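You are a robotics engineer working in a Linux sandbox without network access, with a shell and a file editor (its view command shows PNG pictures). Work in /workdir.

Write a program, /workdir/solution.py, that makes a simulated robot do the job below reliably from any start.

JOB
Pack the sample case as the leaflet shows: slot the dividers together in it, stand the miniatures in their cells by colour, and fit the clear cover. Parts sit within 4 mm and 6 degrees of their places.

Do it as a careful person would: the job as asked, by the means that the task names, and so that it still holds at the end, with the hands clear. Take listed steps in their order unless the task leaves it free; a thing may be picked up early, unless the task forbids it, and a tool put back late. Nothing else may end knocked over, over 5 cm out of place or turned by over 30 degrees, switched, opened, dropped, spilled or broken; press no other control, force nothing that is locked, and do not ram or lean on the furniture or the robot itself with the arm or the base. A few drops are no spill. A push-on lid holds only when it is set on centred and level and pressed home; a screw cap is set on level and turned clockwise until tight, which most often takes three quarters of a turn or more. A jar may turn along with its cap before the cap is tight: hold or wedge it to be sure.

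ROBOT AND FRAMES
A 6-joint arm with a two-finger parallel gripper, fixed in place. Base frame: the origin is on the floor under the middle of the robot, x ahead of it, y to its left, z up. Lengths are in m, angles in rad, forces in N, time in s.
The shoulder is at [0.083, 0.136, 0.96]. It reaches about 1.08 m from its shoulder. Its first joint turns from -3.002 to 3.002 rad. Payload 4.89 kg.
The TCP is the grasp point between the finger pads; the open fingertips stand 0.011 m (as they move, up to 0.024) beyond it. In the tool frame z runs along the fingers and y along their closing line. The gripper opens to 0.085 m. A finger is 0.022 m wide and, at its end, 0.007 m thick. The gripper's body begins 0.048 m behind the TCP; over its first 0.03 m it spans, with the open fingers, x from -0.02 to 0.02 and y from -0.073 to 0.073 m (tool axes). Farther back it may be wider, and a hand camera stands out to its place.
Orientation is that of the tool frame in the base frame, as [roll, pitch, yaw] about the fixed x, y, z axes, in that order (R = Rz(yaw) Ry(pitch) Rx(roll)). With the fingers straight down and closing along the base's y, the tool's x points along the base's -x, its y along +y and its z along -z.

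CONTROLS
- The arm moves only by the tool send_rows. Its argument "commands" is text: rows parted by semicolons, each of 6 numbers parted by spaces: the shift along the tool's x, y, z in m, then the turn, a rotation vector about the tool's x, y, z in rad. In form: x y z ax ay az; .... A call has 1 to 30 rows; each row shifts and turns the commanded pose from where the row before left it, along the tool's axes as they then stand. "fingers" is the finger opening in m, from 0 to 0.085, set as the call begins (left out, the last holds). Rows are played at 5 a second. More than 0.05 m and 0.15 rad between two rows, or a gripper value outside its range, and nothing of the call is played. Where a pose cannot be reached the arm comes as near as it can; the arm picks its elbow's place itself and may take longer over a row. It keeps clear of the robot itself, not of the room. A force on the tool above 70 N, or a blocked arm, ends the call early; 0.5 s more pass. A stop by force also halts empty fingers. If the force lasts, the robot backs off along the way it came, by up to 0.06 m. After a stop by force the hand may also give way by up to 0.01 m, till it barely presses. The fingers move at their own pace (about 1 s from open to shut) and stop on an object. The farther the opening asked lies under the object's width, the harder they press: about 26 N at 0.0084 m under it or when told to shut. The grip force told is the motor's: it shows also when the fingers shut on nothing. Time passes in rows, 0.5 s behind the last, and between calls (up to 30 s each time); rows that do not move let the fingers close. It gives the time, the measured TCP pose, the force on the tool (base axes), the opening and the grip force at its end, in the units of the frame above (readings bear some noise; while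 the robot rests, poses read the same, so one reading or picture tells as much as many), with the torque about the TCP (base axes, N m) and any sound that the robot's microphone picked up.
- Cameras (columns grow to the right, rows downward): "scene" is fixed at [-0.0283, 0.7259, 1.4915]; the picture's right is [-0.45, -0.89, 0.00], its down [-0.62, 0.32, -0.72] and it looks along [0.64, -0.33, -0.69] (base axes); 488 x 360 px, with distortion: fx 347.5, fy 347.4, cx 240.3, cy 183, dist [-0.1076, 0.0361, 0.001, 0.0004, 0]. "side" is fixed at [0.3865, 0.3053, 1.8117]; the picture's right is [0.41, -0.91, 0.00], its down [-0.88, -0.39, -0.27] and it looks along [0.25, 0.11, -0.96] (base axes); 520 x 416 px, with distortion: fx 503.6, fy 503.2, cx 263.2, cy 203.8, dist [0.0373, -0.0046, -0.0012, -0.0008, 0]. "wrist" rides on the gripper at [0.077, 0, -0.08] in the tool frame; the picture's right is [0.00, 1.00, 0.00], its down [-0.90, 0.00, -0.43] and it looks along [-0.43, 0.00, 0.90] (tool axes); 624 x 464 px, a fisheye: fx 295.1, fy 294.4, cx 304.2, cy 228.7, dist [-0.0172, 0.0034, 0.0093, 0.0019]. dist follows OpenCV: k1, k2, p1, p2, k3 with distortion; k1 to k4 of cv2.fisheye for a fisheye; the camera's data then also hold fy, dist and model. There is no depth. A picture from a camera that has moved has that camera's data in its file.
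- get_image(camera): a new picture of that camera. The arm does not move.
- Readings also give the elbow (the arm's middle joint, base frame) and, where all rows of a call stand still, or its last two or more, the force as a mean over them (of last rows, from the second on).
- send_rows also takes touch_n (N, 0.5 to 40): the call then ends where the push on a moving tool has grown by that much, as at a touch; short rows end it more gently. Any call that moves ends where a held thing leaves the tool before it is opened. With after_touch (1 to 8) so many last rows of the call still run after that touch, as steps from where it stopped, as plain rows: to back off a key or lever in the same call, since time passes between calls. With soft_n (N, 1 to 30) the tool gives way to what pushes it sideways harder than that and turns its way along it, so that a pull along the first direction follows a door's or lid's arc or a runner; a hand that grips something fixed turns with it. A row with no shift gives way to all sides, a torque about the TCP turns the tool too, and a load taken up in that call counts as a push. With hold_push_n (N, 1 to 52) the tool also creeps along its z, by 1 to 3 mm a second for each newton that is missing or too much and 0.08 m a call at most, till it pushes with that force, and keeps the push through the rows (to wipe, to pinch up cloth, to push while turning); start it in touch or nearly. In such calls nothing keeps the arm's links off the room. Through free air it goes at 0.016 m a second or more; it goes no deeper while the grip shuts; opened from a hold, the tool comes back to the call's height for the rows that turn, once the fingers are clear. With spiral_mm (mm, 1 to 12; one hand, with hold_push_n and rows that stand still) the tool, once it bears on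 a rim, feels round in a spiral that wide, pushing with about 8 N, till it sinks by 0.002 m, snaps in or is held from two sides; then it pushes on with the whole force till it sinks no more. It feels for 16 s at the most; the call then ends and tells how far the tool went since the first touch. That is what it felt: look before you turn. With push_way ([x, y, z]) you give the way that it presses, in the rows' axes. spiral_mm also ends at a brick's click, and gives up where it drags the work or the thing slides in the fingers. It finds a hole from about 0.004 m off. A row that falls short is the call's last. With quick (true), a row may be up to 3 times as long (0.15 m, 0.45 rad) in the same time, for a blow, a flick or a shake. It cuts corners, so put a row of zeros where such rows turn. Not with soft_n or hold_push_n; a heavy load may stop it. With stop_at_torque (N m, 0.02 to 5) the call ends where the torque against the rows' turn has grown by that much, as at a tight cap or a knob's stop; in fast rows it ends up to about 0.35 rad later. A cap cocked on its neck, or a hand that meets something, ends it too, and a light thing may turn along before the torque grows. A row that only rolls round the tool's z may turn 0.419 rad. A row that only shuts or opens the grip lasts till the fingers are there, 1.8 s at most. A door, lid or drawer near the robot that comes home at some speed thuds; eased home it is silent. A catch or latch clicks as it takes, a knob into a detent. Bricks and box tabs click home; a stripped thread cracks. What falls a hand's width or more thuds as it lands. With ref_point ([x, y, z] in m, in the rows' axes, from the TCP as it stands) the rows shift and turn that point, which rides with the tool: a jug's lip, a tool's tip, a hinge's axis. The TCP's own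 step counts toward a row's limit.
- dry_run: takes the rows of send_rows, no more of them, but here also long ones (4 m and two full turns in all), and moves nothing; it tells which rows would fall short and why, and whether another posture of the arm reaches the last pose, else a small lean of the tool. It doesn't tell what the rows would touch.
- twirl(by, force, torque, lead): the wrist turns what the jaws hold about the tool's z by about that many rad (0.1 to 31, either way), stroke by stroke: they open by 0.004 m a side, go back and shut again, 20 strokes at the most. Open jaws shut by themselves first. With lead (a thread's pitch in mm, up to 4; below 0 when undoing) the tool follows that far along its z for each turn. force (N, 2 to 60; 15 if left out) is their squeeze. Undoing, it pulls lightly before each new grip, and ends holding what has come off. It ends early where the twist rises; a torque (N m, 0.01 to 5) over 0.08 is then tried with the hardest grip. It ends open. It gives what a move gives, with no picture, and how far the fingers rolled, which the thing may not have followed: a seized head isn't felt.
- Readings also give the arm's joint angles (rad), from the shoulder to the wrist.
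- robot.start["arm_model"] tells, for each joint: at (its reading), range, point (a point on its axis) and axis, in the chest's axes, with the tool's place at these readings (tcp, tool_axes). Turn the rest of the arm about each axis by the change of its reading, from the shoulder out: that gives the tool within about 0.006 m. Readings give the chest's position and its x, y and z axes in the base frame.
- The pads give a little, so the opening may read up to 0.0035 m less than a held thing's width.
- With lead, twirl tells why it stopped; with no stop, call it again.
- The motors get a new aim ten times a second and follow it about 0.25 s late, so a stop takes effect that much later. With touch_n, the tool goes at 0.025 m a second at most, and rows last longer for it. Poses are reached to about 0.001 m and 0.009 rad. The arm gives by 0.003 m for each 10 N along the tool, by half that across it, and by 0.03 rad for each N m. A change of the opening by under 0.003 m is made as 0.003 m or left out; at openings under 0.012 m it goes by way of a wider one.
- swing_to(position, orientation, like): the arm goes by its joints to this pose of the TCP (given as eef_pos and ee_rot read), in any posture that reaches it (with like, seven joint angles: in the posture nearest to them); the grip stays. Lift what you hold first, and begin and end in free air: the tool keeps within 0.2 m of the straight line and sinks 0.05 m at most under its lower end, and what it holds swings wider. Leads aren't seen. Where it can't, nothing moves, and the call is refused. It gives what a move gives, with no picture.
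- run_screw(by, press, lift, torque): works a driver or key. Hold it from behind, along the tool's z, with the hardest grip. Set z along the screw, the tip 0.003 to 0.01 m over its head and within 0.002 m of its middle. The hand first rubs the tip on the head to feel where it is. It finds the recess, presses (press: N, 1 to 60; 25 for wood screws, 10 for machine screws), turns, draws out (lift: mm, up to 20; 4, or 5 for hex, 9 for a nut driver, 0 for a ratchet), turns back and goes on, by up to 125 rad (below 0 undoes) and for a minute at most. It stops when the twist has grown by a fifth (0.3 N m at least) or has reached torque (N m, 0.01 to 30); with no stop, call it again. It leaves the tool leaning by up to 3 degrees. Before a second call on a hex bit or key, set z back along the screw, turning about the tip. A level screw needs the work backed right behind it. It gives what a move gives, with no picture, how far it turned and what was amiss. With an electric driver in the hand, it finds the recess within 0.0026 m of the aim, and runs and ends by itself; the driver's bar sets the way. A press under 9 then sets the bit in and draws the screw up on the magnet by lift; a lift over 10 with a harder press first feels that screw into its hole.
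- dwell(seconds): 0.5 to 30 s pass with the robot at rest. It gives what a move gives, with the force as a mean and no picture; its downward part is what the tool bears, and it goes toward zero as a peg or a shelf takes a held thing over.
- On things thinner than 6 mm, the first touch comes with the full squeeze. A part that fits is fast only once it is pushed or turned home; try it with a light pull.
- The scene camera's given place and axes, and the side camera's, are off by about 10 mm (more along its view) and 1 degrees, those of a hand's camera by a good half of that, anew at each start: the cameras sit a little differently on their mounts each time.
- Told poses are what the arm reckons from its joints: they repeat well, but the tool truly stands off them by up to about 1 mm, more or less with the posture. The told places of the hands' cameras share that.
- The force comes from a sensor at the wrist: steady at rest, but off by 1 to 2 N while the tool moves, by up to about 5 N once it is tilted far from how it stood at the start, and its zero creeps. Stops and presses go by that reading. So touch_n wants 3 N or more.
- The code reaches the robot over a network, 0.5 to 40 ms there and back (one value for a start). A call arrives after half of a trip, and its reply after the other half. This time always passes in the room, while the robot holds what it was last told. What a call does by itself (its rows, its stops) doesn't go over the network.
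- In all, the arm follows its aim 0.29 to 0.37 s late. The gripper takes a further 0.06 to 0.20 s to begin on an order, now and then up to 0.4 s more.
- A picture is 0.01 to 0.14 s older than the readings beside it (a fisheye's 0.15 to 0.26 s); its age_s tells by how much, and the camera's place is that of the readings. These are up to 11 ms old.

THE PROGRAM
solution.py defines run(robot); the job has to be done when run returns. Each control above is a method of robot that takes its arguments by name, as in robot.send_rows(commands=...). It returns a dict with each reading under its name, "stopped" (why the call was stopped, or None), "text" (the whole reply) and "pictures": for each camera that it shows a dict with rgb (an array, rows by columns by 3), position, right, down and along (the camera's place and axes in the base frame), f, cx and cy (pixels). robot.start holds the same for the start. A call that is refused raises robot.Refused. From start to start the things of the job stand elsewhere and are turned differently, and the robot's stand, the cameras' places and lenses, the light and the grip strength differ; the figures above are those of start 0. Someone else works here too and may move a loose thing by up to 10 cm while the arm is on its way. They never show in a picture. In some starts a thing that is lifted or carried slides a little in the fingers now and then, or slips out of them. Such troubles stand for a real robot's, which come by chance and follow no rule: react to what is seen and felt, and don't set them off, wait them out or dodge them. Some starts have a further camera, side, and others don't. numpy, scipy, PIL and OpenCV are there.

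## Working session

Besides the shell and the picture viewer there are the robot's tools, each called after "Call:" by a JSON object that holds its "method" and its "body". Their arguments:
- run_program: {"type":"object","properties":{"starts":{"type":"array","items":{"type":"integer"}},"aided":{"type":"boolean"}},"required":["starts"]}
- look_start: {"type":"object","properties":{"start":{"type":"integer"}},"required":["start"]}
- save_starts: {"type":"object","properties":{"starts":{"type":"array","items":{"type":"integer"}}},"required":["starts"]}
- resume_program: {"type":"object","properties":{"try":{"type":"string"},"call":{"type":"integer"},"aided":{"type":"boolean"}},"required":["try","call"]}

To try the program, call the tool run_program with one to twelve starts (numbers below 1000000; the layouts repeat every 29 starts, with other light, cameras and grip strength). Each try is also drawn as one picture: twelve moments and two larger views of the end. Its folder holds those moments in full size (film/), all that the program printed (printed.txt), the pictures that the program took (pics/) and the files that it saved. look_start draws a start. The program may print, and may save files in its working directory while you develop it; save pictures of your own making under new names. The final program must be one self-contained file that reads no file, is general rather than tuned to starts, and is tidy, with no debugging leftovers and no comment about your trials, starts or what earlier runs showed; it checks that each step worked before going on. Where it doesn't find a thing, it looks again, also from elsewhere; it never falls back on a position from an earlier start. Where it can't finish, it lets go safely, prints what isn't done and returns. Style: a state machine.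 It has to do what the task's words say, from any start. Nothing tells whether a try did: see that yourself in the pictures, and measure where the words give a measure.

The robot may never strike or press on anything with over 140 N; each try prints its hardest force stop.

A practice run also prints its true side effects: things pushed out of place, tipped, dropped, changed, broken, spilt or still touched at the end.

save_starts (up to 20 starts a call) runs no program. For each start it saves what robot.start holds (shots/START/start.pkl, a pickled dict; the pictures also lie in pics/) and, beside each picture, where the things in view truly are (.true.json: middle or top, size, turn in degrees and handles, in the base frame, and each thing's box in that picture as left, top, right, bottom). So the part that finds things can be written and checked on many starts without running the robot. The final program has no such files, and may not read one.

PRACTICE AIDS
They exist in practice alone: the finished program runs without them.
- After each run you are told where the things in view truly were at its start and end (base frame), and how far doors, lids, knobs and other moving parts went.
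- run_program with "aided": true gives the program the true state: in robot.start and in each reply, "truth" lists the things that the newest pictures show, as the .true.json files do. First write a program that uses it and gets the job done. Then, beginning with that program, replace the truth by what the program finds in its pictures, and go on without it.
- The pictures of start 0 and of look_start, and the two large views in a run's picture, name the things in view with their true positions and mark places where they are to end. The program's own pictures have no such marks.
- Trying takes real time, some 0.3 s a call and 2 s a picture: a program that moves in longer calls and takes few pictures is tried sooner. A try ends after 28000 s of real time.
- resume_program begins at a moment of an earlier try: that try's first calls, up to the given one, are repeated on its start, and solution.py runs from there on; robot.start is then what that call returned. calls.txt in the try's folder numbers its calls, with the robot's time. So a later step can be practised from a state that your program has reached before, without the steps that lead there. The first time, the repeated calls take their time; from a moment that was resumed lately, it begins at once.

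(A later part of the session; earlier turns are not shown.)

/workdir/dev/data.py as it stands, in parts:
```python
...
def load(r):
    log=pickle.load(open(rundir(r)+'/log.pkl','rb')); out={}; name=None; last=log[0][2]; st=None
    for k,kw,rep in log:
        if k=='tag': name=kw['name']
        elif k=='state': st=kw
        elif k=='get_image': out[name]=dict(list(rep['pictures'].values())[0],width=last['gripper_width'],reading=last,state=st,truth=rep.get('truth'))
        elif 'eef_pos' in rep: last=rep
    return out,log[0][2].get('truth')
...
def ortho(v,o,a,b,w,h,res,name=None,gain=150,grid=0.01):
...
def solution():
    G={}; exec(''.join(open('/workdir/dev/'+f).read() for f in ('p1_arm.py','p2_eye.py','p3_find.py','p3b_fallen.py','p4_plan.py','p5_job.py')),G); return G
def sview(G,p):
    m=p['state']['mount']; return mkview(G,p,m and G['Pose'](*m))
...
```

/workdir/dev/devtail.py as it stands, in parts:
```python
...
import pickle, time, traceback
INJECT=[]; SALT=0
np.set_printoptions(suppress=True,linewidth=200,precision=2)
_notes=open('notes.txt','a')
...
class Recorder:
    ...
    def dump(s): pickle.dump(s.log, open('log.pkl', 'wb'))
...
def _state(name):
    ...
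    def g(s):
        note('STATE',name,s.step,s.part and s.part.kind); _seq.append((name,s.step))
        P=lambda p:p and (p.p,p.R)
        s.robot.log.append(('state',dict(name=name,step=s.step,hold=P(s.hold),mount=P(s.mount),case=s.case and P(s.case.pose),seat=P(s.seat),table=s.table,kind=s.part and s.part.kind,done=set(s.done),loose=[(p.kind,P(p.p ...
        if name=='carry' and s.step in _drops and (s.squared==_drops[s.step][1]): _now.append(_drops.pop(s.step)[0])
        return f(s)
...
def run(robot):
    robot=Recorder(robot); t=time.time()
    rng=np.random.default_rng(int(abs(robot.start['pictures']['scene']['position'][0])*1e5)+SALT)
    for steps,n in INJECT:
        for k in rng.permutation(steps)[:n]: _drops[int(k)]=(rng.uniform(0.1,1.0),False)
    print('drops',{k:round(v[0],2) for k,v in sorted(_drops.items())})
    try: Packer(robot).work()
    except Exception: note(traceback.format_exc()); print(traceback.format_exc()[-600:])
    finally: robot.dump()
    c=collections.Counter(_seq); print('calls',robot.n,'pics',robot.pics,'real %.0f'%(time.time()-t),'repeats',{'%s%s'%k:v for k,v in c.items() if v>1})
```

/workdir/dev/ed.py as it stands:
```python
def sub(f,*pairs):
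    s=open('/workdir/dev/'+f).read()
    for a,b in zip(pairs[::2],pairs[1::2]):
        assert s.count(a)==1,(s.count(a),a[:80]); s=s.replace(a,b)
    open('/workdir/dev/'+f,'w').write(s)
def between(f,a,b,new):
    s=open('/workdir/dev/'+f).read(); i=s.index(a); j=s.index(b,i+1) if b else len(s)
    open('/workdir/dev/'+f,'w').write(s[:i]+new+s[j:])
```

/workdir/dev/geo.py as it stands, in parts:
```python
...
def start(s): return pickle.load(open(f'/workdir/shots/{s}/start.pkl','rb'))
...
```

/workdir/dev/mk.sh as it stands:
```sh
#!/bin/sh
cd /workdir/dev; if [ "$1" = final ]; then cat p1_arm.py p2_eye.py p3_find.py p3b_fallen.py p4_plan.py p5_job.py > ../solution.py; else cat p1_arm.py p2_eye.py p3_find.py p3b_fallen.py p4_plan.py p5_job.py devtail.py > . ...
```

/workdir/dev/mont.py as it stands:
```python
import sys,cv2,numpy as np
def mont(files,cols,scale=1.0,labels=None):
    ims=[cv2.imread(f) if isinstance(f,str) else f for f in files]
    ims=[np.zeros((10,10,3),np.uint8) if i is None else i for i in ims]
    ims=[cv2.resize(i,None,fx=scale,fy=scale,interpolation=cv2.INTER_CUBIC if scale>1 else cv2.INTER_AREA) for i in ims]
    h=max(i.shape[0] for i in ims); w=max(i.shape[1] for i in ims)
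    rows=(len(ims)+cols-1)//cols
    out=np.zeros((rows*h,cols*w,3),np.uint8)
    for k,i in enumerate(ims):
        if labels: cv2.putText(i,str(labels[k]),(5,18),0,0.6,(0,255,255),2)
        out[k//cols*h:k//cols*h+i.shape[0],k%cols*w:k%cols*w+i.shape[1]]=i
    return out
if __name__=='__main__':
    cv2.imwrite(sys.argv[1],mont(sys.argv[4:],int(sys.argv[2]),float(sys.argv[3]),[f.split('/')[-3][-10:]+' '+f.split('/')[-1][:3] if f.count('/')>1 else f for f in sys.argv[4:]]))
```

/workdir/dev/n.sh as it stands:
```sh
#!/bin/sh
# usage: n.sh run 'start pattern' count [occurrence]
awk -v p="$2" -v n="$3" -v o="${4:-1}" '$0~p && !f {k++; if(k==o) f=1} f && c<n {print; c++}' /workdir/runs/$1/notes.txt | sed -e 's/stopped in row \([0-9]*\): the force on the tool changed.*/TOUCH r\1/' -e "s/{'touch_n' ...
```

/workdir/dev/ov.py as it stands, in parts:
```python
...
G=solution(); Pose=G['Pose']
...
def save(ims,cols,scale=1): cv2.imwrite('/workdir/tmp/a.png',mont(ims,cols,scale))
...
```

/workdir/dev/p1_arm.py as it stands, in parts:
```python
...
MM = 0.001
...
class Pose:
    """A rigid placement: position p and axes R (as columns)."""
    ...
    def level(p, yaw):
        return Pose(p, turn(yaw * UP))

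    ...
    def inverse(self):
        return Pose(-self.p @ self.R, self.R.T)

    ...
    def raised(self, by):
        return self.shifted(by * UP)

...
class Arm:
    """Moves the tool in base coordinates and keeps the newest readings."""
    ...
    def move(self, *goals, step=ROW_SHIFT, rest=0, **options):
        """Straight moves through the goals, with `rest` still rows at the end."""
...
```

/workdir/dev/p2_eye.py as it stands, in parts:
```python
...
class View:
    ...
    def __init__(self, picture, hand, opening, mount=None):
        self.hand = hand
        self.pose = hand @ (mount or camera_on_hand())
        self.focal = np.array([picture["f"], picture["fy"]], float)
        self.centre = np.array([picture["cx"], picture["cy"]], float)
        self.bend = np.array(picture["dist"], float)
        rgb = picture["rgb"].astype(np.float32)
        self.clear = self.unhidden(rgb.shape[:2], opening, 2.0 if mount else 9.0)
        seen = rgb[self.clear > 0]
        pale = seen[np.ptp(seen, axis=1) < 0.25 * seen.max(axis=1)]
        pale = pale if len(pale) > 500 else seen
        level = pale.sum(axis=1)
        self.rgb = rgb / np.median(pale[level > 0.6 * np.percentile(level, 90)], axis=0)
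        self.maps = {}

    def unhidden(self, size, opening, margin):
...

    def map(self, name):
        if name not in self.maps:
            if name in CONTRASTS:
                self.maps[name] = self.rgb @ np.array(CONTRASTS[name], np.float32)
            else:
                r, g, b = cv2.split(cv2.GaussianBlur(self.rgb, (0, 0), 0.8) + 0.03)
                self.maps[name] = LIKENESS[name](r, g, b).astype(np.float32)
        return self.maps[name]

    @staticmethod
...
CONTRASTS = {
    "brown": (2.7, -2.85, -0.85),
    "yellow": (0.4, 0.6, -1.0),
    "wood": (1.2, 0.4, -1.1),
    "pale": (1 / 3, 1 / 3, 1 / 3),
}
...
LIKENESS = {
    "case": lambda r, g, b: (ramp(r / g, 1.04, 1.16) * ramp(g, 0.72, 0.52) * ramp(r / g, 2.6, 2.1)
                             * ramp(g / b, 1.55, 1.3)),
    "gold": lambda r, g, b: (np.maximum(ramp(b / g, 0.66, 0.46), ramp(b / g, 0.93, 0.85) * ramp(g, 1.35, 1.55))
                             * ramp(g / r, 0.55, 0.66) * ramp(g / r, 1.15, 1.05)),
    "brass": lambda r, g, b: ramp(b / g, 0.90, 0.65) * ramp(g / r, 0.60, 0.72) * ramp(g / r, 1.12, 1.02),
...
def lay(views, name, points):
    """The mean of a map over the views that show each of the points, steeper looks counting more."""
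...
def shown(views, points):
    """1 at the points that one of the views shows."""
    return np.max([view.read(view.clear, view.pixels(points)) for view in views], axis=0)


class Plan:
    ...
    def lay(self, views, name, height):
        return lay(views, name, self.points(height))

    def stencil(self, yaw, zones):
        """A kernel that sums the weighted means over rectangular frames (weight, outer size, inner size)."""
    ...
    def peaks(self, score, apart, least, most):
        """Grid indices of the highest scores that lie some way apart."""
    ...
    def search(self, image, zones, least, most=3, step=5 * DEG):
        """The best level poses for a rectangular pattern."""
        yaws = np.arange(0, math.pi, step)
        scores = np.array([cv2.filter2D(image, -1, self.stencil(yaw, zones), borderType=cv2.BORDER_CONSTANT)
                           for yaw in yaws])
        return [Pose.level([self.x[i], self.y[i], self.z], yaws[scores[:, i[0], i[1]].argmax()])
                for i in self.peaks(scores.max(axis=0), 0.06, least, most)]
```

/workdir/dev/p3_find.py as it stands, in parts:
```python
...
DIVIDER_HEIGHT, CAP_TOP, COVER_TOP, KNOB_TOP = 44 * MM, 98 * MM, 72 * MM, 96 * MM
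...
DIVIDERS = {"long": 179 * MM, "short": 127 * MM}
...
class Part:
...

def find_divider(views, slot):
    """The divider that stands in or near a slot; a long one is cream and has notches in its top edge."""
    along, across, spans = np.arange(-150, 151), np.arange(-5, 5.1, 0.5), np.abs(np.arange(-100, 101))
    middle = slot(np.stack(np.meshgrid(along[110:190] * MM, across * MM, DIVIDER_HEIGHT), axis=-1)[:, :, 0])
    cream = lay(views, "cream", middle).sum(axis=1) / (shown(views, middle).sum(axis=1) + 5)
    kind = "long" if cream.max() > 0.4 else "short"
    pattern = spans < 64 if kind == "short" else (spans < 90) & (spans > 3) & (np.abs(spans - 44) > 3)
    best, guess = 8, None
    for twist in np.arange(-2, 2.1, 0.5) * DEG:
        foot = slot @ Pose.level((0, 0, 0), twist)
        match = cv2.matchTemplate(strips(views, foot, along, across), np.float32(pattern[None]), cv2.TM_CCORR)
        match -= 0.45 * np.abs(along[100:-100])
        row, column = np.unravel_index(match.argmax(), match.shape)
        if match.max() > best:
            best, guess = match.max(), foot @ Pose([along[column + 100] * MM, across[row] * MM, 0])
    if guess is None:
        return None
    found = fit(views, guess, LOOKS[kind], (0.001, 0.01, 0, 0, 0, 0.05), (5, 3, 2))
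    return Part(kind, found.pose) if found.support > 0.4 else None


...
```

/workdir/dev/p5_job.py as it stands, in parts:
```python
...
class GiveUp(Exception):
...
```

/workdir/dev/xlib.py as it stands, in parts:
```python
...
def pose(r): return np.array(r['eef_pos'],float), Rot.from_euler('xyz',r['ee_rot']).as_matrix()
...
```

View /workdir/runs/016_start50/film.png

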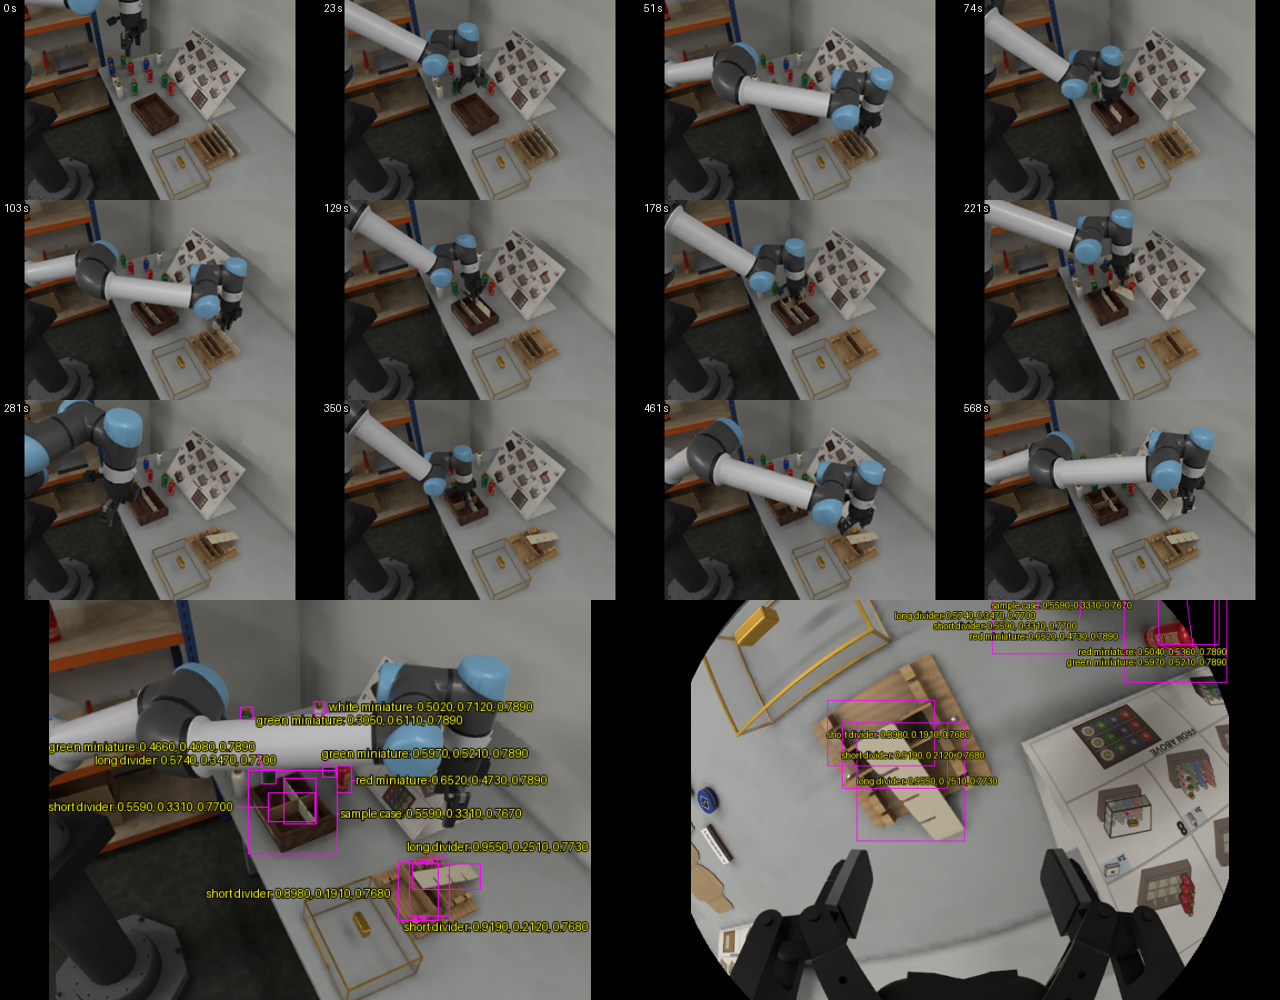

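```bash
cd /workdir/dev && tail -3 /workdir/runs/016_start50/calls.txt; ./n.sh 016_start50 'STATE square_up 2' 75 | cut -c1-110; ls /workdir/runs/016_start50/pics | head -50 | tr '\n' ' '; free -m
```

```text
332 564.8 s get_image
333 568.4 s send_rows
334 568.4 s get_image
STATE square_up 2 short
 #100 t170 6 [546.9 345.9 873.6] F [0. 0.2 0.3] w2.9 
 #101 t172 9 t5.0 [547.3 345.9 831.5] F [0.1 0. 0.3] w2.9 
 #102 t174 16 t20.0 [547.1 345.6 828.4] F [-0.2 0. 1.5] w2.9 TOUCH r10
 #103 t175 1 [547.5 345.9 848.3] F [-0.2 0. 0.1] w2.9 
STATE carry 2 short
 #104 t178 9 [622.1 298.4 846. ] F [0.4 0.24 0.01] w2.9 
 PIC 24
 fit [] 0.56 453 [ 0.3 0.5 0. 0. 0. -1.5] sp [0.11 0.06]
 fit [] 0.56 453 [ 0.3 0.5 0. 0. 0. -1.5] sp [0.11 0.06]
 fit [] 0.57 453 [ 3.5 2.8 0. 0. 0. -34.3] sp [0.13 0.05]
 fit [] 0.56 453 [ 0.1 0. 0. 0. 0. -0. ] sp [0.11 0.06]
 fit [] 0.08 531 [ -0.5 0.8 0. 0. 0. -31. ] sp [0.25 0.26]
 fit [] 0.09 532 [ 0. -0. 0. 0. 0. -1.6] sp [0.24 0.25]
 fit [] 0.43 168 [ 1.6 7.9 0. 0. 0. 53.4] sp [0.24 0.11]
 fit [] 0.43 168 [0. 0. 0. 0. 0. 0.1] sp [0.25 0.11]
 fit [] 0.57 46 [ 0. 0. 0. 1.8 -0. 0.3] sp [0. 0.3]
 fit [] 0.94 36 [-0.6 0.1 -0. -0. -0. -1.6] sp [0.34 0.33]
 fit [] 0.44 18 [-0. -0. 0. -0. 0. -0.7] sp [0. 0.32]
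STATE carry 2 short
 #106 t180 6 [616.2 290.8 845.6] F [0.21 0.4 0.04] w2.9 
 PIC 25
 fit [] 0.74 437 [-0.2 -0.3 0. 0. 0. 0.5] sp [0.13 0.07]
 fit [] 0.75 437 [-0.2 -0.3 0. 0. 0. 0.5] sp [0.13 0.07]
 fit [] 0.97 36 [ 0. 0.1 -0. -0.3 0. -3.7] sp [0. 0.32]
 fit [] 0.97 36 [-0. 0. 0. -0. 0. -0.6] sp [0.3 0.31]
 fit [] 0.39 18 [ 0. -0. 0. 0. -0. -0.2] sp [0. 0.32]
STATE slot_in 2 short
 #108 t182 4 [612. 284.9 844.6] F [ 0.21 0.29 -0.15] w2.9 
 #109 t184 8 t7.0 [612.2 284.9 832.3] F [0.23 0.52 0.08] w2.9 
 #110 t186 5 t5.0 [613.7 286.6 831.3] F [0.07 0.44 0.32] w2.9 
 #111 t187 4 t5.0 [614.4 288.1 832.2] F [0.02 0.27 0.24] w2.9 
 #112 t189 4 t5.0 [615.2 288.4 832.3] F [0.07 0.37 0.08] w2.9 
 #113 t190 4 t5.0 [615.4 288.9 832.4] F [-1.37 -1.68 0.83] w2.9 
 #114 t192 6 t7.0 [613.4 286.3 824.7] F [-0.8 -1.6 0.4] w2.9 
 #115 t193 4 t7.0 [613.3 286.1 823.1] F [-0.41 -1.42 0.42] w2.9 
 #116 t194 1 [612.7 284.8 823.1] F [0.3 0.2 0. ] w2.9 
 #117 t195 8 t6.0 [612.7 285. 815.7] F [0.3 0.5 1.2] w2.9 TOUCH r4
 ease_down -> 33.3 mm
 #118 t196 1 [612.6 285.1 817.9] F [ 0.5 0.3 -0.2] w2.9 
 #119 t197 1 [613.4 286.1 817.9] F [ 0.3 0. -0.1] w2.9 
 #120 t198 7 t6.0 [613.1 286.1 815.3] F [-0.1 -0.3 0.1] w2.9 TOUCH r3
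 ease_down -> 32.9 mm
 #121 t199 1 [613.1 286.1 818.1] F [ 0. -0.2 -0.3] w2.9 
 #122 t199 1 [611.9 285. 818.1] F [2.6 2.1 0.4] w2.9 
 #123 t201 7 t6.0 [612.1 284.8 814.9] F [0.4 0.6 0.7] w2.9 TOUCH r3
 ease_down -> 32.5 mm
 #124 t201 1 [611.5 284.5 817.7] F [ 0.6 -0.1 0.1] w2.9 
 #125 t202 1 [612.9 285.7 817.8] F [-1.3 -2.3 0. ] w2.9 
 #126 t203 7 t6.0 [613.5 285.3 814.8] F [-0.5 0. 0.1] w2.9 TOUCH r3
 ease_down -> 32.4 mm
 #127 t204 1 [613.6 286. 817.1] F [-1.6 -1.6 -0.3] w2.9 
 #128 t205 1 [613.4 285.9 817. ] F [-0.3 -0.8 -0.2] w2.9 
 #129 t206 7 t6.0 [613.2 285. 814.7] F [ 0.1 -0.1 0.4] w2.9 TOUCH r3
 ease_down -> 32.3 mm
 #130 t207 1 [613. 285. 817.1] F [ 0.2 -0.4 0. ] w2.9 
 #131 t208 1 [611.9 285.5 817.2] F [1.6 0.1 0.3] w2.9 
 #132 t209 7 t6.0 [612.3 285.6 814.7] F [0.6 0. 0.9] w2.9 TOUCH r3
 ease_down -> 32.3 mm
 #133 t209 1 [612.3 285.5 816.2] F [ 0.3 0.1 -0.2] w2.9 
STATE square_up 2 short
 #134 t212 7 [540.7 339.1 853.7] F [ 0.6 0.3 -0.1] w2.9 
 #135 t213 5 t5.0 [541.5 338.4 836. ] F [0.1 0.4 1.5] w2.9 TOUCH r5
 #136 t216 19 t20.0 [542.3 339. 831.1] F [0.9 0.9 0.2] w2.9 TOUCH r10
 #137 t217 1 [541.5 338.8 851.5] F [ 0.6 0.4 -0.1] w2.9 
STATE carry 2 short
 #138 t219 9 [615.3 290.3 852.9] F [-2.34 2.47 8.16] w2.9 
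 PIC 26
 fit [] 0.02 422 [ -0.8 -0.1 0. 0. 0. -11.4] sp [0.83 0.33]
 fit [] 0.05 424 [ 0.7 -0.1 0. 0. 0. 52.7] sp [0.76 0.35]
 fit [] 0.56 334 [ 4.3 0.9 0. 0. 0. -37.4] sp [0.1 0.07]
 fit [] 0.56 334 [ 0. 0. 0. 0. 0. -0.1] sp [0.1 0.07]
 fit [] 0.06 380 [ -1.4 -0.5 0. 0. 0. -57. ] sp [0.36 0.25]
 fit [] 0.06 380 [-0.5 -0. 0. 0. 0. 0.2] sp [0.4 0.25]
 fit [] 0.31 221 [ -1.6 3.7 0. 0. 0. -37.5] sp [0.4 0.18]
000_scene.json 000_scene.png 000_side.json 000_side.png 000_wrist.json 000_wrist.png 002_wrist.json 002_wrist.png 005_wrist.json 005_wrist.png 007_wrist.json 007_wrist.png 010_wrist.json 010_wrist.png 012_wrist.json 012_wrist.png 015_wrist.json 015_wrist.png 017_wrist.json 017_wrist.png 020_wrist.json 020_wrist.png 022_wrist.json 022_wrist.png 025_wrist.json 025_wrist.png 027_wrist.json 027_wrist.png 030_wrist.json 030_wrist.png 033_wrist.json 033_wrist.png 035_wrist.json 035_wrist.png 038_wrist.json 038_wrist.png 045_wrist.json 045_wrist.png 053_wrist.json 053_wrist.png 077_wrist.json 077_wrist.png 079_wrist.json 079_wrist.png 087_wrist.json 087_wrist.png 094_wrist.json 094_wrist.png 116_wrist.json 116_wrist.png                total        used        free      shared  buff/cache   available
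Mem:            3984         353         300          13        3563        3631
Swap:              0           0           0
```

View /workdir/tmp/a.png

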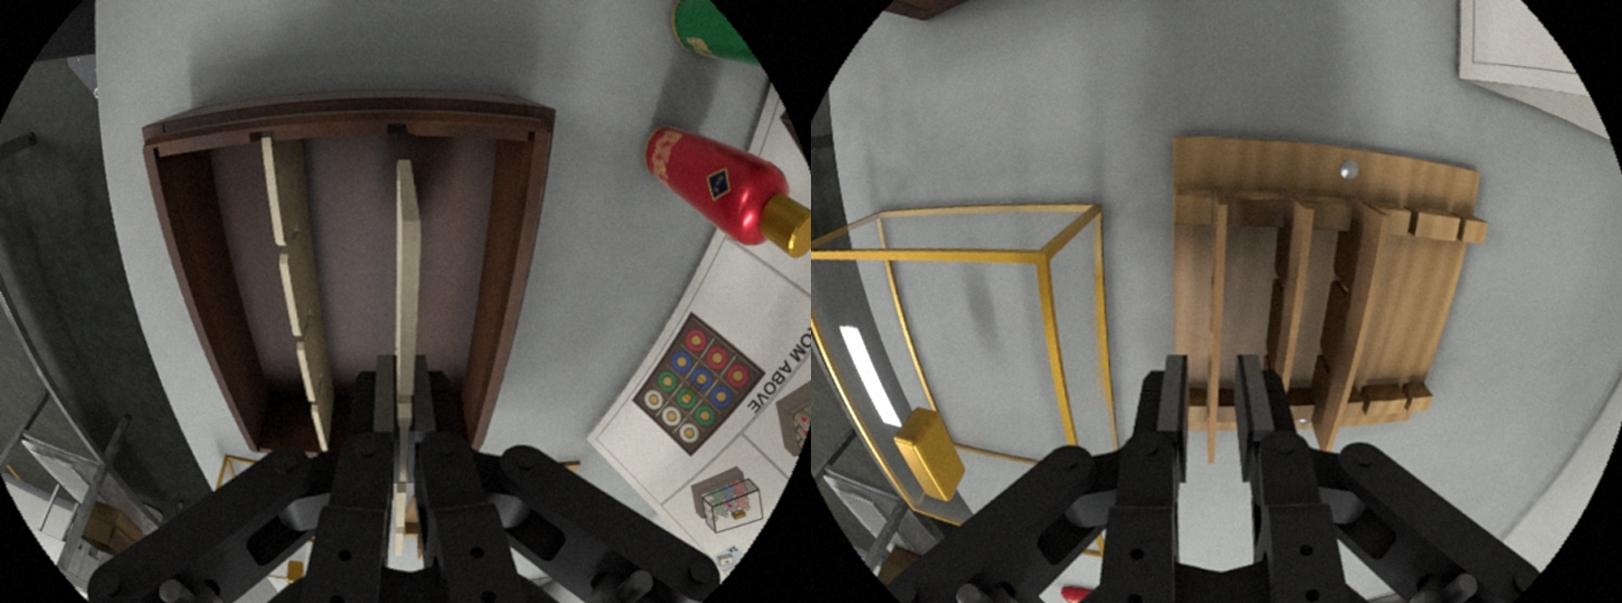

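```bash
cd /workdir/dev && python3 - <<'EOF'
from ed import *
sub('p2_eye.py','''        self.maps = {}
''','',
'''    def map(self, name):
        if name not in self.maps:
            if name in CONTRASTS:
                self.maps[name] = self.rgb @ np.array(CONTRASTS[name], np.float32)
            else:
                r, g, b = cv2.split(cv2.GaussianBlur(self.rgb, (0, 0), 0.8) + 0.03)
                self.maps[name] = LIKENESS[name](r, g, b).astype(np.float32)
        return self.maps[name]
''','''    @functools.lru_cache(maxsize=28)
    def map(self, name):
        if name in CONTRASTS:
            return self.rgb @ np.array(CONTRASTS[name], np.float32)
        return LIKENESS[name](*cv2.split(cv2.GaussianBlur(self.rgb, (0, 0), 0.8) + 0.03)).astype(np.float32)
''',
'''        yaws = np.arange(0, math.pi, step)
        scores = np.array([cv2.filter2D(image, -1, self.stencil(yaw, zones), borderType=cv2.BORDER_CONSTANT)
                           for yaw in yaws])
        return [Pose.level([self.x[i], self.y[i], self.z], yaws[scores[:, i[0], i[1]].argmax()])
                for i in self.peaks(scores.max(axis=0), 0.06, least, most)]''',
'''        best, yaws = np.zeros_like(image), np.zeros_like(image)
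        for yaw in np.arange(0, math.pi, step):
            score = cv2.filter2D(image, -1, self.stencil(yaw, zones), borderType=cv2.BORDER_CONSTANT)
            yaws[score > best] = yaw
            best = np.maximum(best, score)
        return [Pose.level([self.x[i], self.y[i], self.z], yaws[i]) for i in self.peaks(best, 0.06, least, most)]''')
sub('devtail.py',"INJECT=[]; SALT=0","INJECT=[]; SALT=0\nSTOP=99",
"        if name=='carry' and s.step in _drops","        if name=='approach' and s.step>=STOP: raise GiveUp('STOP')\n        if name=='carry' and s.step in _drops",
"print('calls',robot.n,","import resource; print('MB',resource.getrusage(0).ru_maxrss//1024,'calls',robot.n,")
EOF
cat > stop.sh <<'EOF'
#!/bin/sh
sed -i "s/^STOP=.*/STOP=$1/" /workdir/dev/devtail.py; /workdir/dev/mk.sh
EOF
chmod +x stop.sh; ./stop.sh 3; cd /workdir/runs; rm -rf 00[2-9]_* 010_*; du -sh .
```

```text
1639 ../solution.py
5.0G	.
```

Call:
{"method": "run_program", "body": {"starts": [50], "aided": true}}

```text
start 50: the program ran to its end; ended at 214 s after 127 calls; force stops 0; side effects: none; picture: runs/017_start50/film.png
truly, at the start (base frame, m): sample case middle [0.619, 0.293, 0.767], turned 143.0 degrees; long divider middle [0.94, 0.233, 0.768], turned -45.0 degrees; long divider middle [0.962, 0.255, 0.768], turned -45.0 degrees; short divider middle [0.877, 0.17, 0.768], turned -45.0 degrees; short divider middle [0.898, 0.191, 0.768], turned -45.0 degrees; short divider middle [0.919, 0.212, 0.768], turned -45.0 degrees; red miniature middle [0.504, 0.536, 0.789], turned -30.0 degrees; red miniature middle [0.375, 0.565, 0.789], turned -105.0 degrees; red miniature middle [0.652, 0.473, 0.789], turned 45.0 degrees; blue miniature middle [0.242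, 0.565, 0.789], turned -123.0 degrees; blue miniature middle [0.289, 0.495, 0.789], turned 123.0 degrees; blue miniature middle [0.451, 0.619, 0.789], turned -69.0 degrees; green miniature middle [0.305, 0.611, 0.789], turned 80.0 degrees; green miniature middle [0.597, 0.521, 0.789], turned 143.0 degrees; green miniature middle [0.466, 0.408, 0.789], turned -47.0 degrees; white miniature middle [0.502, 0.712, 0.789], turned 148.0 degrees
truly, at the end (base frame, m): sample case middle [0.619, 0.294, 0.767], turned 143.0 degrees; long divider middle [0.606, 0.276, 0.77], turned -37.0 degrees; long divider middle [0.632, 0.312, 0.77], turned -37.0 degrees; short divider middle [0.619, 0.294, 0.77], turned 54.0 degrees; short divider middle [0.898, 0.191, 0.768], turned -45.0 degrees; short divider middle [0.919, 0.212, 0.768], turned -45.0 degrees; red miniature middle [0.504, 0.536, 0.789], turned -30.0 degrees; red miniature middle [0.375, 0.565, 0.789], turned -105.0 degrees; red miniature middle [0.652, 0.473, 0.789], turned 45.0 degrees; blue miniature middle [0.242, 0.565, 0.789], turned -123.0 degrees; blue miniature middle [0.289, 0.495, 0.789], turned 123.0 degrees; blue miniature middle [0.451, 0.619, 0.789], turned -69.0 degrees; green miniature middle [0.305, 0.611, 0.789], turned 80.0 degrees; green miniature middle [0.597, 0.521, 0.789], turned 143.0 degrees; green miniature middle [0.466, 0.408, 0.789], turned -47.0 degrees; white miniature middle [0.502, 0.712, 0.789], turned 148.0 degrees
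drops {}
Cannot finish: STOP
Not in place: short divider, short divider, red miniature, red miniature, red miniature, blue miniature, blue miniature, blue miniature, green miniature, green miniature, green miniature, white miniature, white miniature, white miniature, cover
MB 268 calls 127 pics 23 real 135 repeats {'carry0': 2, 'carry1': 2, 'carry2': 2}
```

```bash
cd /workdir/dev && cat p1_arm.py > ../solution.py; cat >> ../solution.py <<'EOF'

def run(robot):
    for cam in ('wrist','scene','side'):
        r=robot.get_image(camera=cam); cv2.imwrite(cam+'.png',r['pictures'][cam]['rgb'][...,::-1])
    print(robot.start['eef_pos'],robot.start['ee_rot'])
    for o in r['truth']:
        if 'divider' in o['name'] or 'case' in o['name']: print({k:v for k,v in o.items() if k not in('box','size')})
    arm=Arm(robot); arm.move(arm.aim.raised(0.03),step=0.005)
    r=robot.get_image(camera='wrist'); cv2.imwrite('up.png',r['pictures']['wrist']['rgb'][...,::-1]); print(arm.force)
    for o in r['truth']:
        if 'divider' in o['name'] or 'case' in o['name']: print({k:v for k,v in o.items() if k not in('box','size')})
EOF
```

```text
(no output)
```

Call:
{"method": "resume_program", "body": {"try": "016_start50", "call": 117, "aided": true}}

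```text
start 50: the program ran to its end; ended at 197 s after 5 calls; force stops 0; side effects: short divider is still touched; picture: runs/018_start50/film.png
truly, at the start (base frame, m): sample case middle [0.619, 0.293, 0.767], turned 143.0 degrees; long divider middle [0.94, 0.233, 0.768], turned -45.0 degrees; long divider middle [0.962, 0.255, 0.768], turned -45.0 degrees; short divider middle [0.877, 0.17, 0.768], turned -45.0 degrees; short divider middle [0.898, 0.191, 0.768], turned -45.0 degrees; short divider middle [0.919, 0.212, 0.768], turned -45.0 degrees; red miniature middle [0.504, 0.536, 0.789], turned -30.0 degrees; red miniature middle [0.375, 0.565, 0.789], turned -105.0 degrees; red miniature middle [0.652, 0.473, 0.789], turned 45.0 degrees; blue miniature middle [0.242, 0.565, 0.789], turned -123.0 degrees; blue miniature middle [0.289, 0.495, 0.789], turned 123.0 degrees; blue miniature middle [0.451, 0.619, 0.789], turned -69.0 degrees; green miniature middle [0.305, 0.611, 0.789], turned 80.0 degrees; green miniature middle [0.597, 0.521, 0.789], turned 143.0 degrees; green miniature middle [0.466, 0.408, 0.789], turned -47.0 degrees; white miniature middle [0.502, 0.712, 0.789], turned 148.0 degrees
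truly, at the end (base frame, m): sample case middle [0.619, 0.294, 0.767], turned 143.0 degrees; long divider middle [0.606, 0.277, 0.77], turned -37.0 degrees; long divider middle [0.632, 0.311, 0.77], turned -37.0 degrees; short divider middle [0.619, 0.293, 0.834], turned 53.0 degrees; short divider middle [0.898, 0.191, 0.768], turned -45.0 degrees; short divider middle [0.919, 0.212, 0.768], turned -45.0 degrees; red miniature middle [0.504, 0.536, 0.789], turned -30.0 degrees; red miniature middle [0.375, 0.565, 0.789], turned -105.0 degrees; red miniature middle [0.652, 0.473, 0.789], turned 45.0 degrees; blue miniature middle [0.242, 0.565, 0.789], turned -123.0 degrees; blue miniature middle [0.289, 0.495, 0.789], turned 123.0 degrees; blue miniature middle [0.451, 0.619, 0.789], turned -69.0 degrees; green miniature middle [0.305, 0.611, 0.789], turned 80.0 degrees; green miniature middle [0.597, 0.521, 0.789], turned 143.0 degrees; green miniature middle [0.466, 0.408, 0.789], turned -47.0 degrees; white miniature middle [0.502, 0.712, 0.789], turned 148.0 degrees
[0.6125, 0.285, 0.8158] [3.138, 0.001, -2.22]
{'name': 'sample case', 'centre': [0.619, 0.294, 0.767], 'yaw': 143.0, 'tilt': 0, 'foot_top_z': [0.74, 0.794]}
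{'name': 'long divider', 'centre': [0.606, 0.277, 0.77], 'yaw': -37.0, 'tilt': 0, 'foot_top_z': [0.748, 0.792]}
{'name': 'long divider', 'centre': [0.632, 0.311, 0.77], 'yaw': -37.0, 'tilt': 0, 'foot_top_z': [0.748, 0.792]}
{'name': 'short divider', 'centre': [0.619, 0.293, 0.803], 'yaw': 53.0, 'tilt': 0, 'foot_top_z': [0.781, 0.825]}
{'name': 'short divider', 'centre': [0.898, 0.191, 0.768], 'yaw': -45.0, 'tilt': 0, 'foot_top_z': [0.746, 0.79]}
{'name': 'short divider', 'centre': [0.919, 0.212, 0.768], 'yaw': -45.0, 'tilt': 0, 'foot_top_z': [0.746, 0.79]}
[-0.5  0.2 -0.2]
{'name': 'sample case', 'centre': [0.619, 0.294, 0.767], 'yaw': 143.0, 'tilt': 0, 'foot_top_z': [0.74, 0.794]}
{'name': 'long divider', 'centre': [0.606, 0.277, 0.77], 'yaw': -37.0, 'tilt': 0, 'foot_top_z': [0.748, 0.792]}
{'name': 'long divider', 'centre': [0.632, 0.311, 0.77], 'yaw': -37.0, 'tilt': 0, 'foot_top_z': [0.748, 0.792]}
{'name': 'short divider', 'centre': [0.619, 0.293, 0.834], 'yaw': 53.0, 'tilt': 0, 'foot_top_z': [0.812, 0.856]}
{'name': 'short divider', 'centre': [0.898, 0.191, 0.768], 'yaw': -45.0, 'tilt': 0, 'foot_top_z': [0.746, 0.79]}
{'name': 'short divider', 'centre': [0.919, 0.212, 0.768], 'yaw': -45.0, 'tilt': 0, 'foot_top_z': [0.746, 0.79]}
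```

```bash
cd /workdir/dev; python3 -c "
from mont import mont; import cv2
ims=[cv2.imread('/workdir/runs/018_start50/%s.png'%k)[:340,100:520] for k in ('wrist','up')]
cv2.imwrite('/workdir/tmp/a.png',mont(ims,2,1.9))"
```

```text
(no output)
```

View /workdir/tmp/a.png

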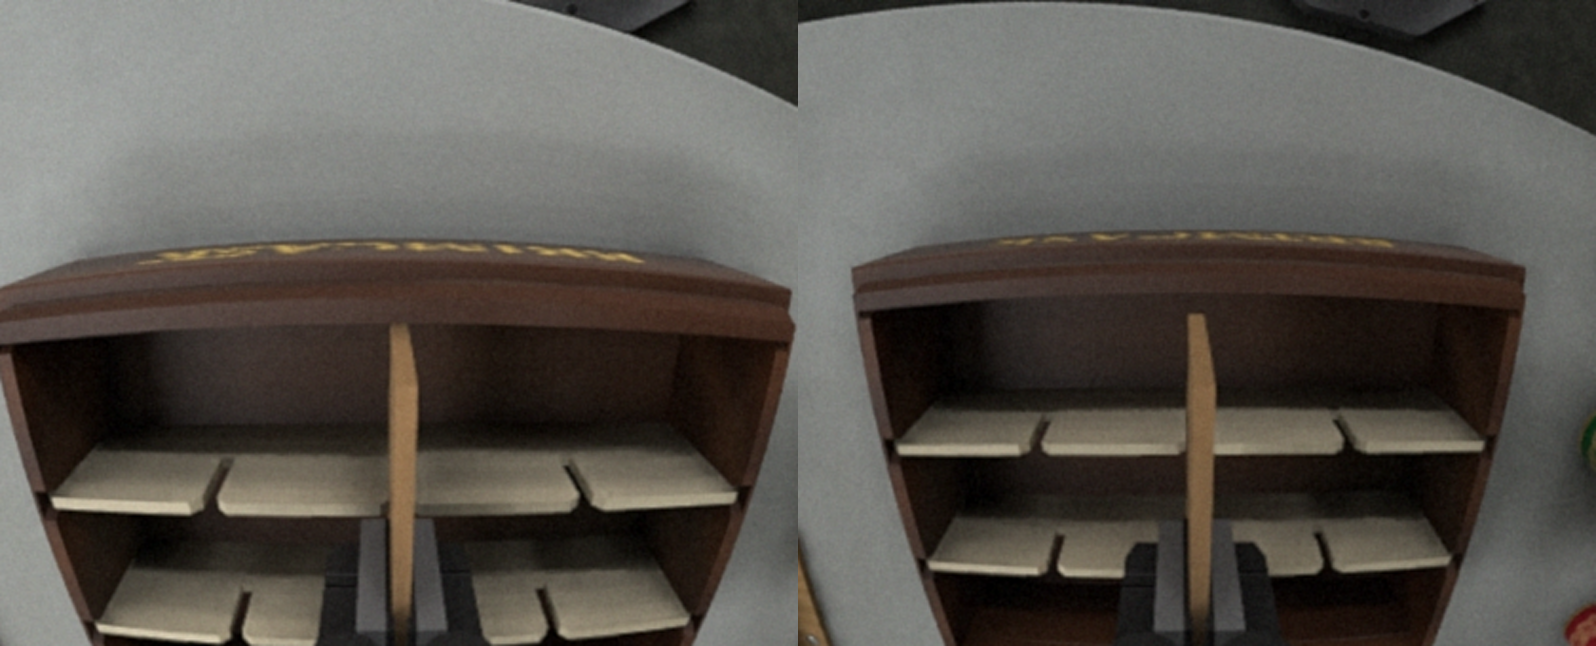

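```bash
cd /workdir/dev && cat > t39.py <<'EOF'
from ov import *
import os,sys
CACHE='/workdir/tmp/racks.pkl'
if not os.path.exists(CACHE):
    D=[]
    for r in sorted(glob.glob('/workdir/runs/01[3467]_*')):
        if not os.path.exists(r+'/log.pkl'): continue
        P,T=load(r); rack=[o for o in T if 'divider' in o['name']]
        for k,p in P.items():
            st=p['state']
            if st['name'] in('approach','read_rack') and (st['name']=='read_rack' or st['kind'] in('long','short')): D.append((os.path.basename(r),k,p,rack))
    pickle.dump(D,open(CACHE,'wb'))
D=pickle.load(open(CACHE,'rb'))
if __name__=='__main__':
  E={}
  for r,k,p,rack in D:
    st=p['state']; v=sview(G,p); ts=[o for o in p['truth'] or [] if 'divider' in o['name']]
    slots=[Pose(*st['part'])] if st['name']=='approach' else [Pose(*st['rack'])@s for s in G['SLOTS']]
    for s in slots:
        o=min(ts,key=lambda o:np.linalg.norm(s.inverse()(np.array(o['centre']))[:2]*[.2,1]),default=None)
        if o is None or abs(s.inverse()(np.array(o['centre']))[1])>0.012: continue
        f=G['find_divider']([v],s)
        if f is None: print(r,k,'miss',o['name']); continue
        d=f.pose.inverse()(np.array(o['centre']))*1e3; sign=np.sign(f.pose.inverse()(v.pose.p)[0]); d0=s.inverse()(np.array(o['centre']))*1e3
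        E.setdefault((st['name'],o['name'][:5]),[]).append((-d[0]*sign,d[1],-d0[0]*sign))
        if abs(d[0])>6 and st['name']=='approach' or f.kind not in o['name']: print(r,k,f.kind,o['name'],np.round(d,1),np.round(d0,1))
  for k,e in E.items(): e=np.array(e); print(k,len(e),'towards cam',np.percentile(e[:,0],[0,10,50,90,100]),'prior',np.percentile(e[:,2],[0,10,50,90,100]),'lat',np.percentile(np.abs(e[:,1]),[50,90,100]))
EOF
python3 t39.py
```

```text
014_start33 22 short short divider [-6.4  0.7 20.9] [-6.4 -0.2 20.9]
016_start43 21 short short divider [-6.2 -0.4 21.8] [-6.2 -1.6 21.8]
016_start47 21 short short divider [-6.3  1.3 20.5] [-6.2  1.  20.5]
('read_rack', 'long ') 57 towards cam [-1.96 -1.09 -0.02  1.93  4.1 ] prior [-26.53  -0.93   3.26   8.51  14.41] lat [0.33 0.99 1.69]
('read_rack', 'short') 93 towards cam [-4.15 -1.69  0.85  4.14  6.4 ] prior [-4.16 -1.6   3.12  8.11 15.97] lat [0.4  1.01 1.91]
('approach', 'long ') 57 towards cam [-1.57 -0.81  0.06  1.84  3.04] prior [-4.1  -1.07  0.01  1.65  2.71] lat [0.34 0.98 1.68]
('approach', 'short') 86 towards cam [-3.15 -0.24  1.5   4.35  6.4 ] prior [-4.15 -1.52  0.92  4.26  6.4 ] lat [0.44 1.16 1.74]
```

```bash
cd /workdir/dev && cat > t40.py <<'EOF'
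from t39 import *
ims=[]
for r,k,p,rack in D:
    if (r,k) in (('014_start33','22'),('016_start43','21'),('016_start47','21'),('014_start29','23'),('013_start14','22'),('014_start37','22')):
        st=p['state']; v=sview(G,p); s=Pose(*st['part']); o=min([o for o in p['truth'] if 'divider' in o['name']],key=lambda o:np.linalg.norm(s.p-o['centre']))
        t=s@Pose([s.inverse()(np.array(o['centre']))[0],0,0]); sign=np.sign(t.inverse()(v.pose.p)[0])
        a=ortho(v,t([0,0,.044]),t.R[:,0]*sign,t.R[:,1],0.2,0.024,0.00015); b=ortho(v,t([0,0,.044]),t.R[:,0]*sign,t.R[:,1],0.2,0.012,0.00015,'wood',gain=250)
        im=np.vstack([a,b])
        for e in (-63.5,63.5): x=int(im.shape[1]/2+e/0.15); cv2.line(im,(x,0),(x,50),(0,0,255),1)
        ims.append(im); print(r,k,t.inverse()(v.pose.p))
save(ims,1)
EOF
python3 t40.py
```

```text
013_start14 22 [ 0.08 -0.    0.18]
014_start29 23 [ 0.09 -0.    0.18]
014_start33 22 [ 0.08 -0.    0.17]
014_start37 22 [ 0.08 -0.    0.18]
016_start43 21 [0.09 0.   0.17]
016_start47 21 [0.08 0.   0.17]
```

View /workdir/tmp/a.png

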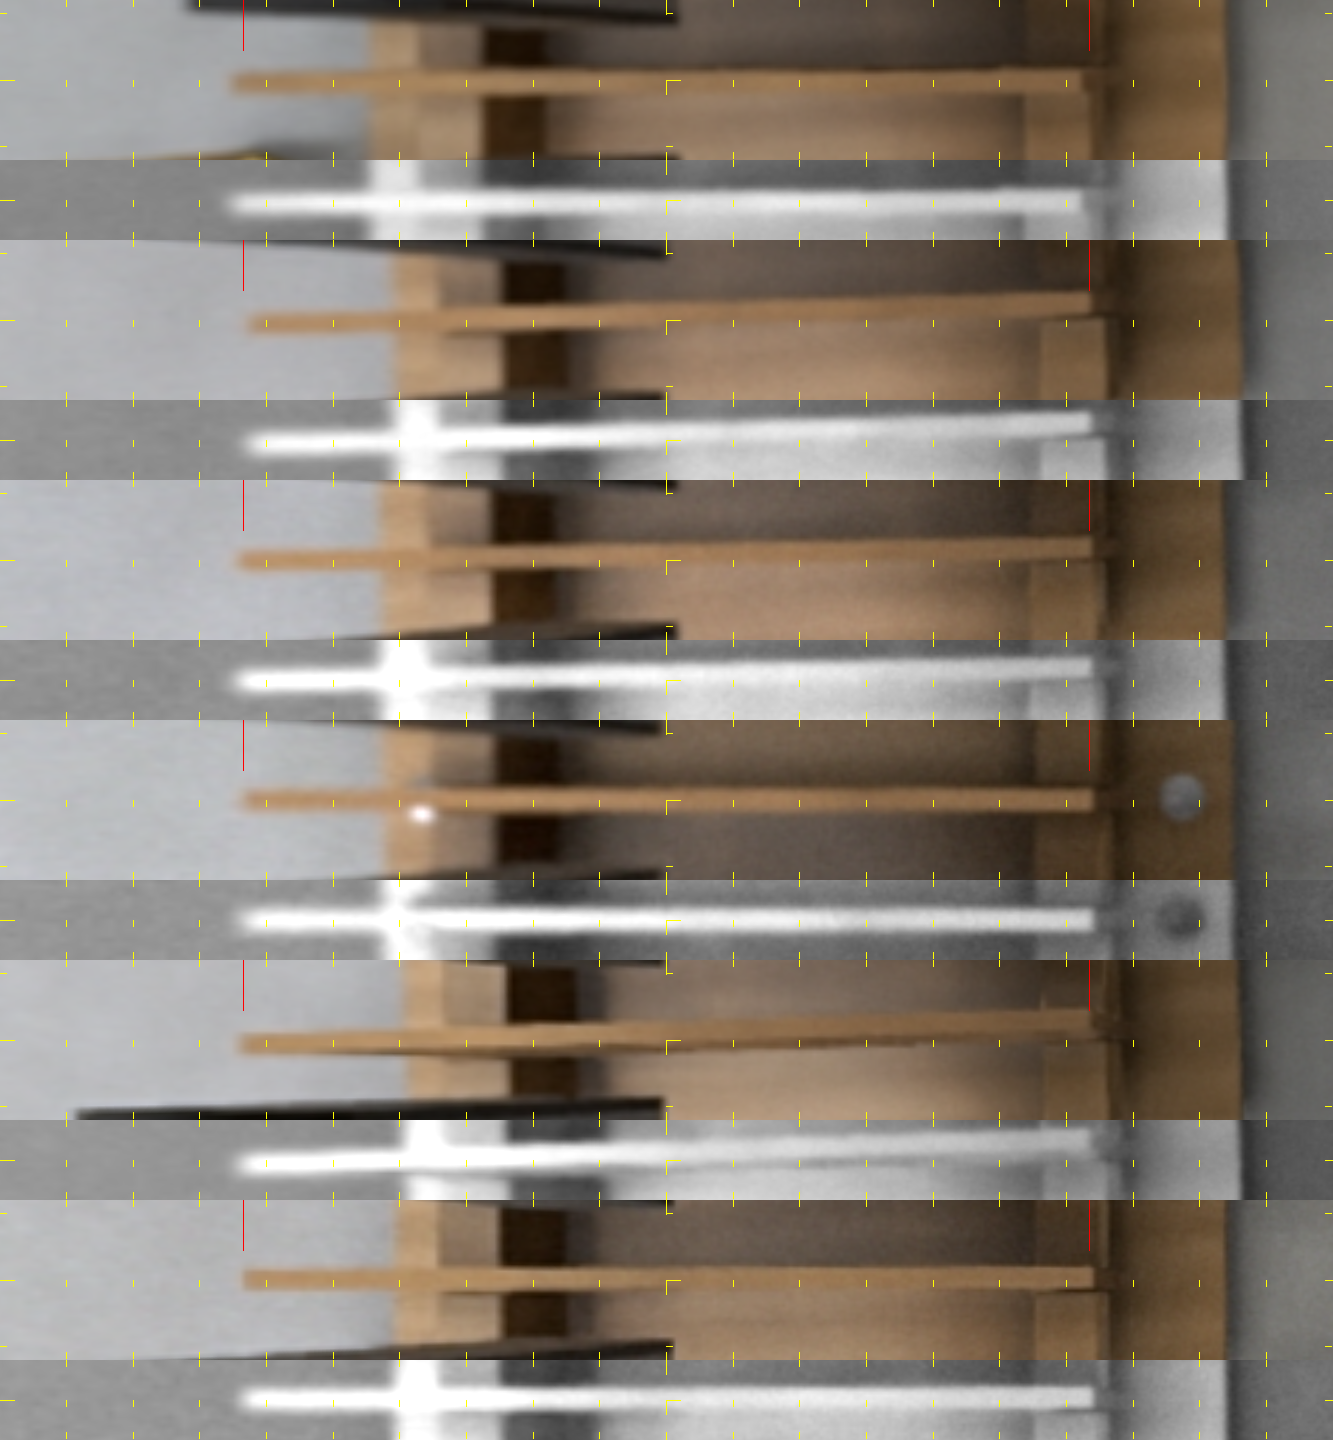

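```bash
cd /workdir/dev && python3 - <<'EOF'
from ed import *
sub('p3_find.py','''def find_divider(views, slot):''','''def between_its_ends(views, part):
    """A standing divider, shifted along itself to where its colour stops at both ends."""
    shifts, half = np.arange(-12, 12.1, 0.5) * MM, DIVIDERS[part.kind] / 2
    merit = -15 * np.abs(shifts)
    for end in (-1, 1):
        along = shifts + end * (half + np.array([[-1.5], [1.5]]) * MM)
        points = part.pose(np.dstack([along, 0 * along, 0 * along + DIVIDER_HEIGHT]))
        inside, outside = lay(views, "wood", points)
        merit += np.tanh((inside - outside) / 0.25) * (shown(views, points).min(axis=0) > 0.99)
    return Part(part.kind, part.pose @ Pose([shifts[merit.argmax()], 0, 0]))


def find_divider(views, slot):''',
'''    return Part(kind, found.pose) if found.support > 0.4 else None''','''    return between_its_ends(views, Part(kind, found.pose)) if found.support > 0.4 else None''')
EOF
python3 t39.py
```

```text
('read_rack', 'long ') 57 towards cam [-2.62 -1.75 -0.6   0.76  2.24] prior [-26.53  -0.93   3.26   8.51  14.41] lat [0.33 0.99 1.69]
('read_rack', 'short') 93 towards cam [-1.15 -0.37  0.33  1.57  2.85] prior [-4.16 -1.6   3.12  8.11 15.97] lat [0.4  1.01 1.91]
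('approach', 'long ') 57 towards cam [-2.76 -1.85 -0.87  0.66  5.31] prior [-4.1  -1.07  0.01  1.65  2.71] lat [0.34 0.98 1.68]
('approach', 'short') 86 towards cam [-1.34 -0.53  0.49  1.48  3.35] prior [-4.15 -1.52  0.92  4.26  6.4 ] lat [0.44 1.16 1.74]
```

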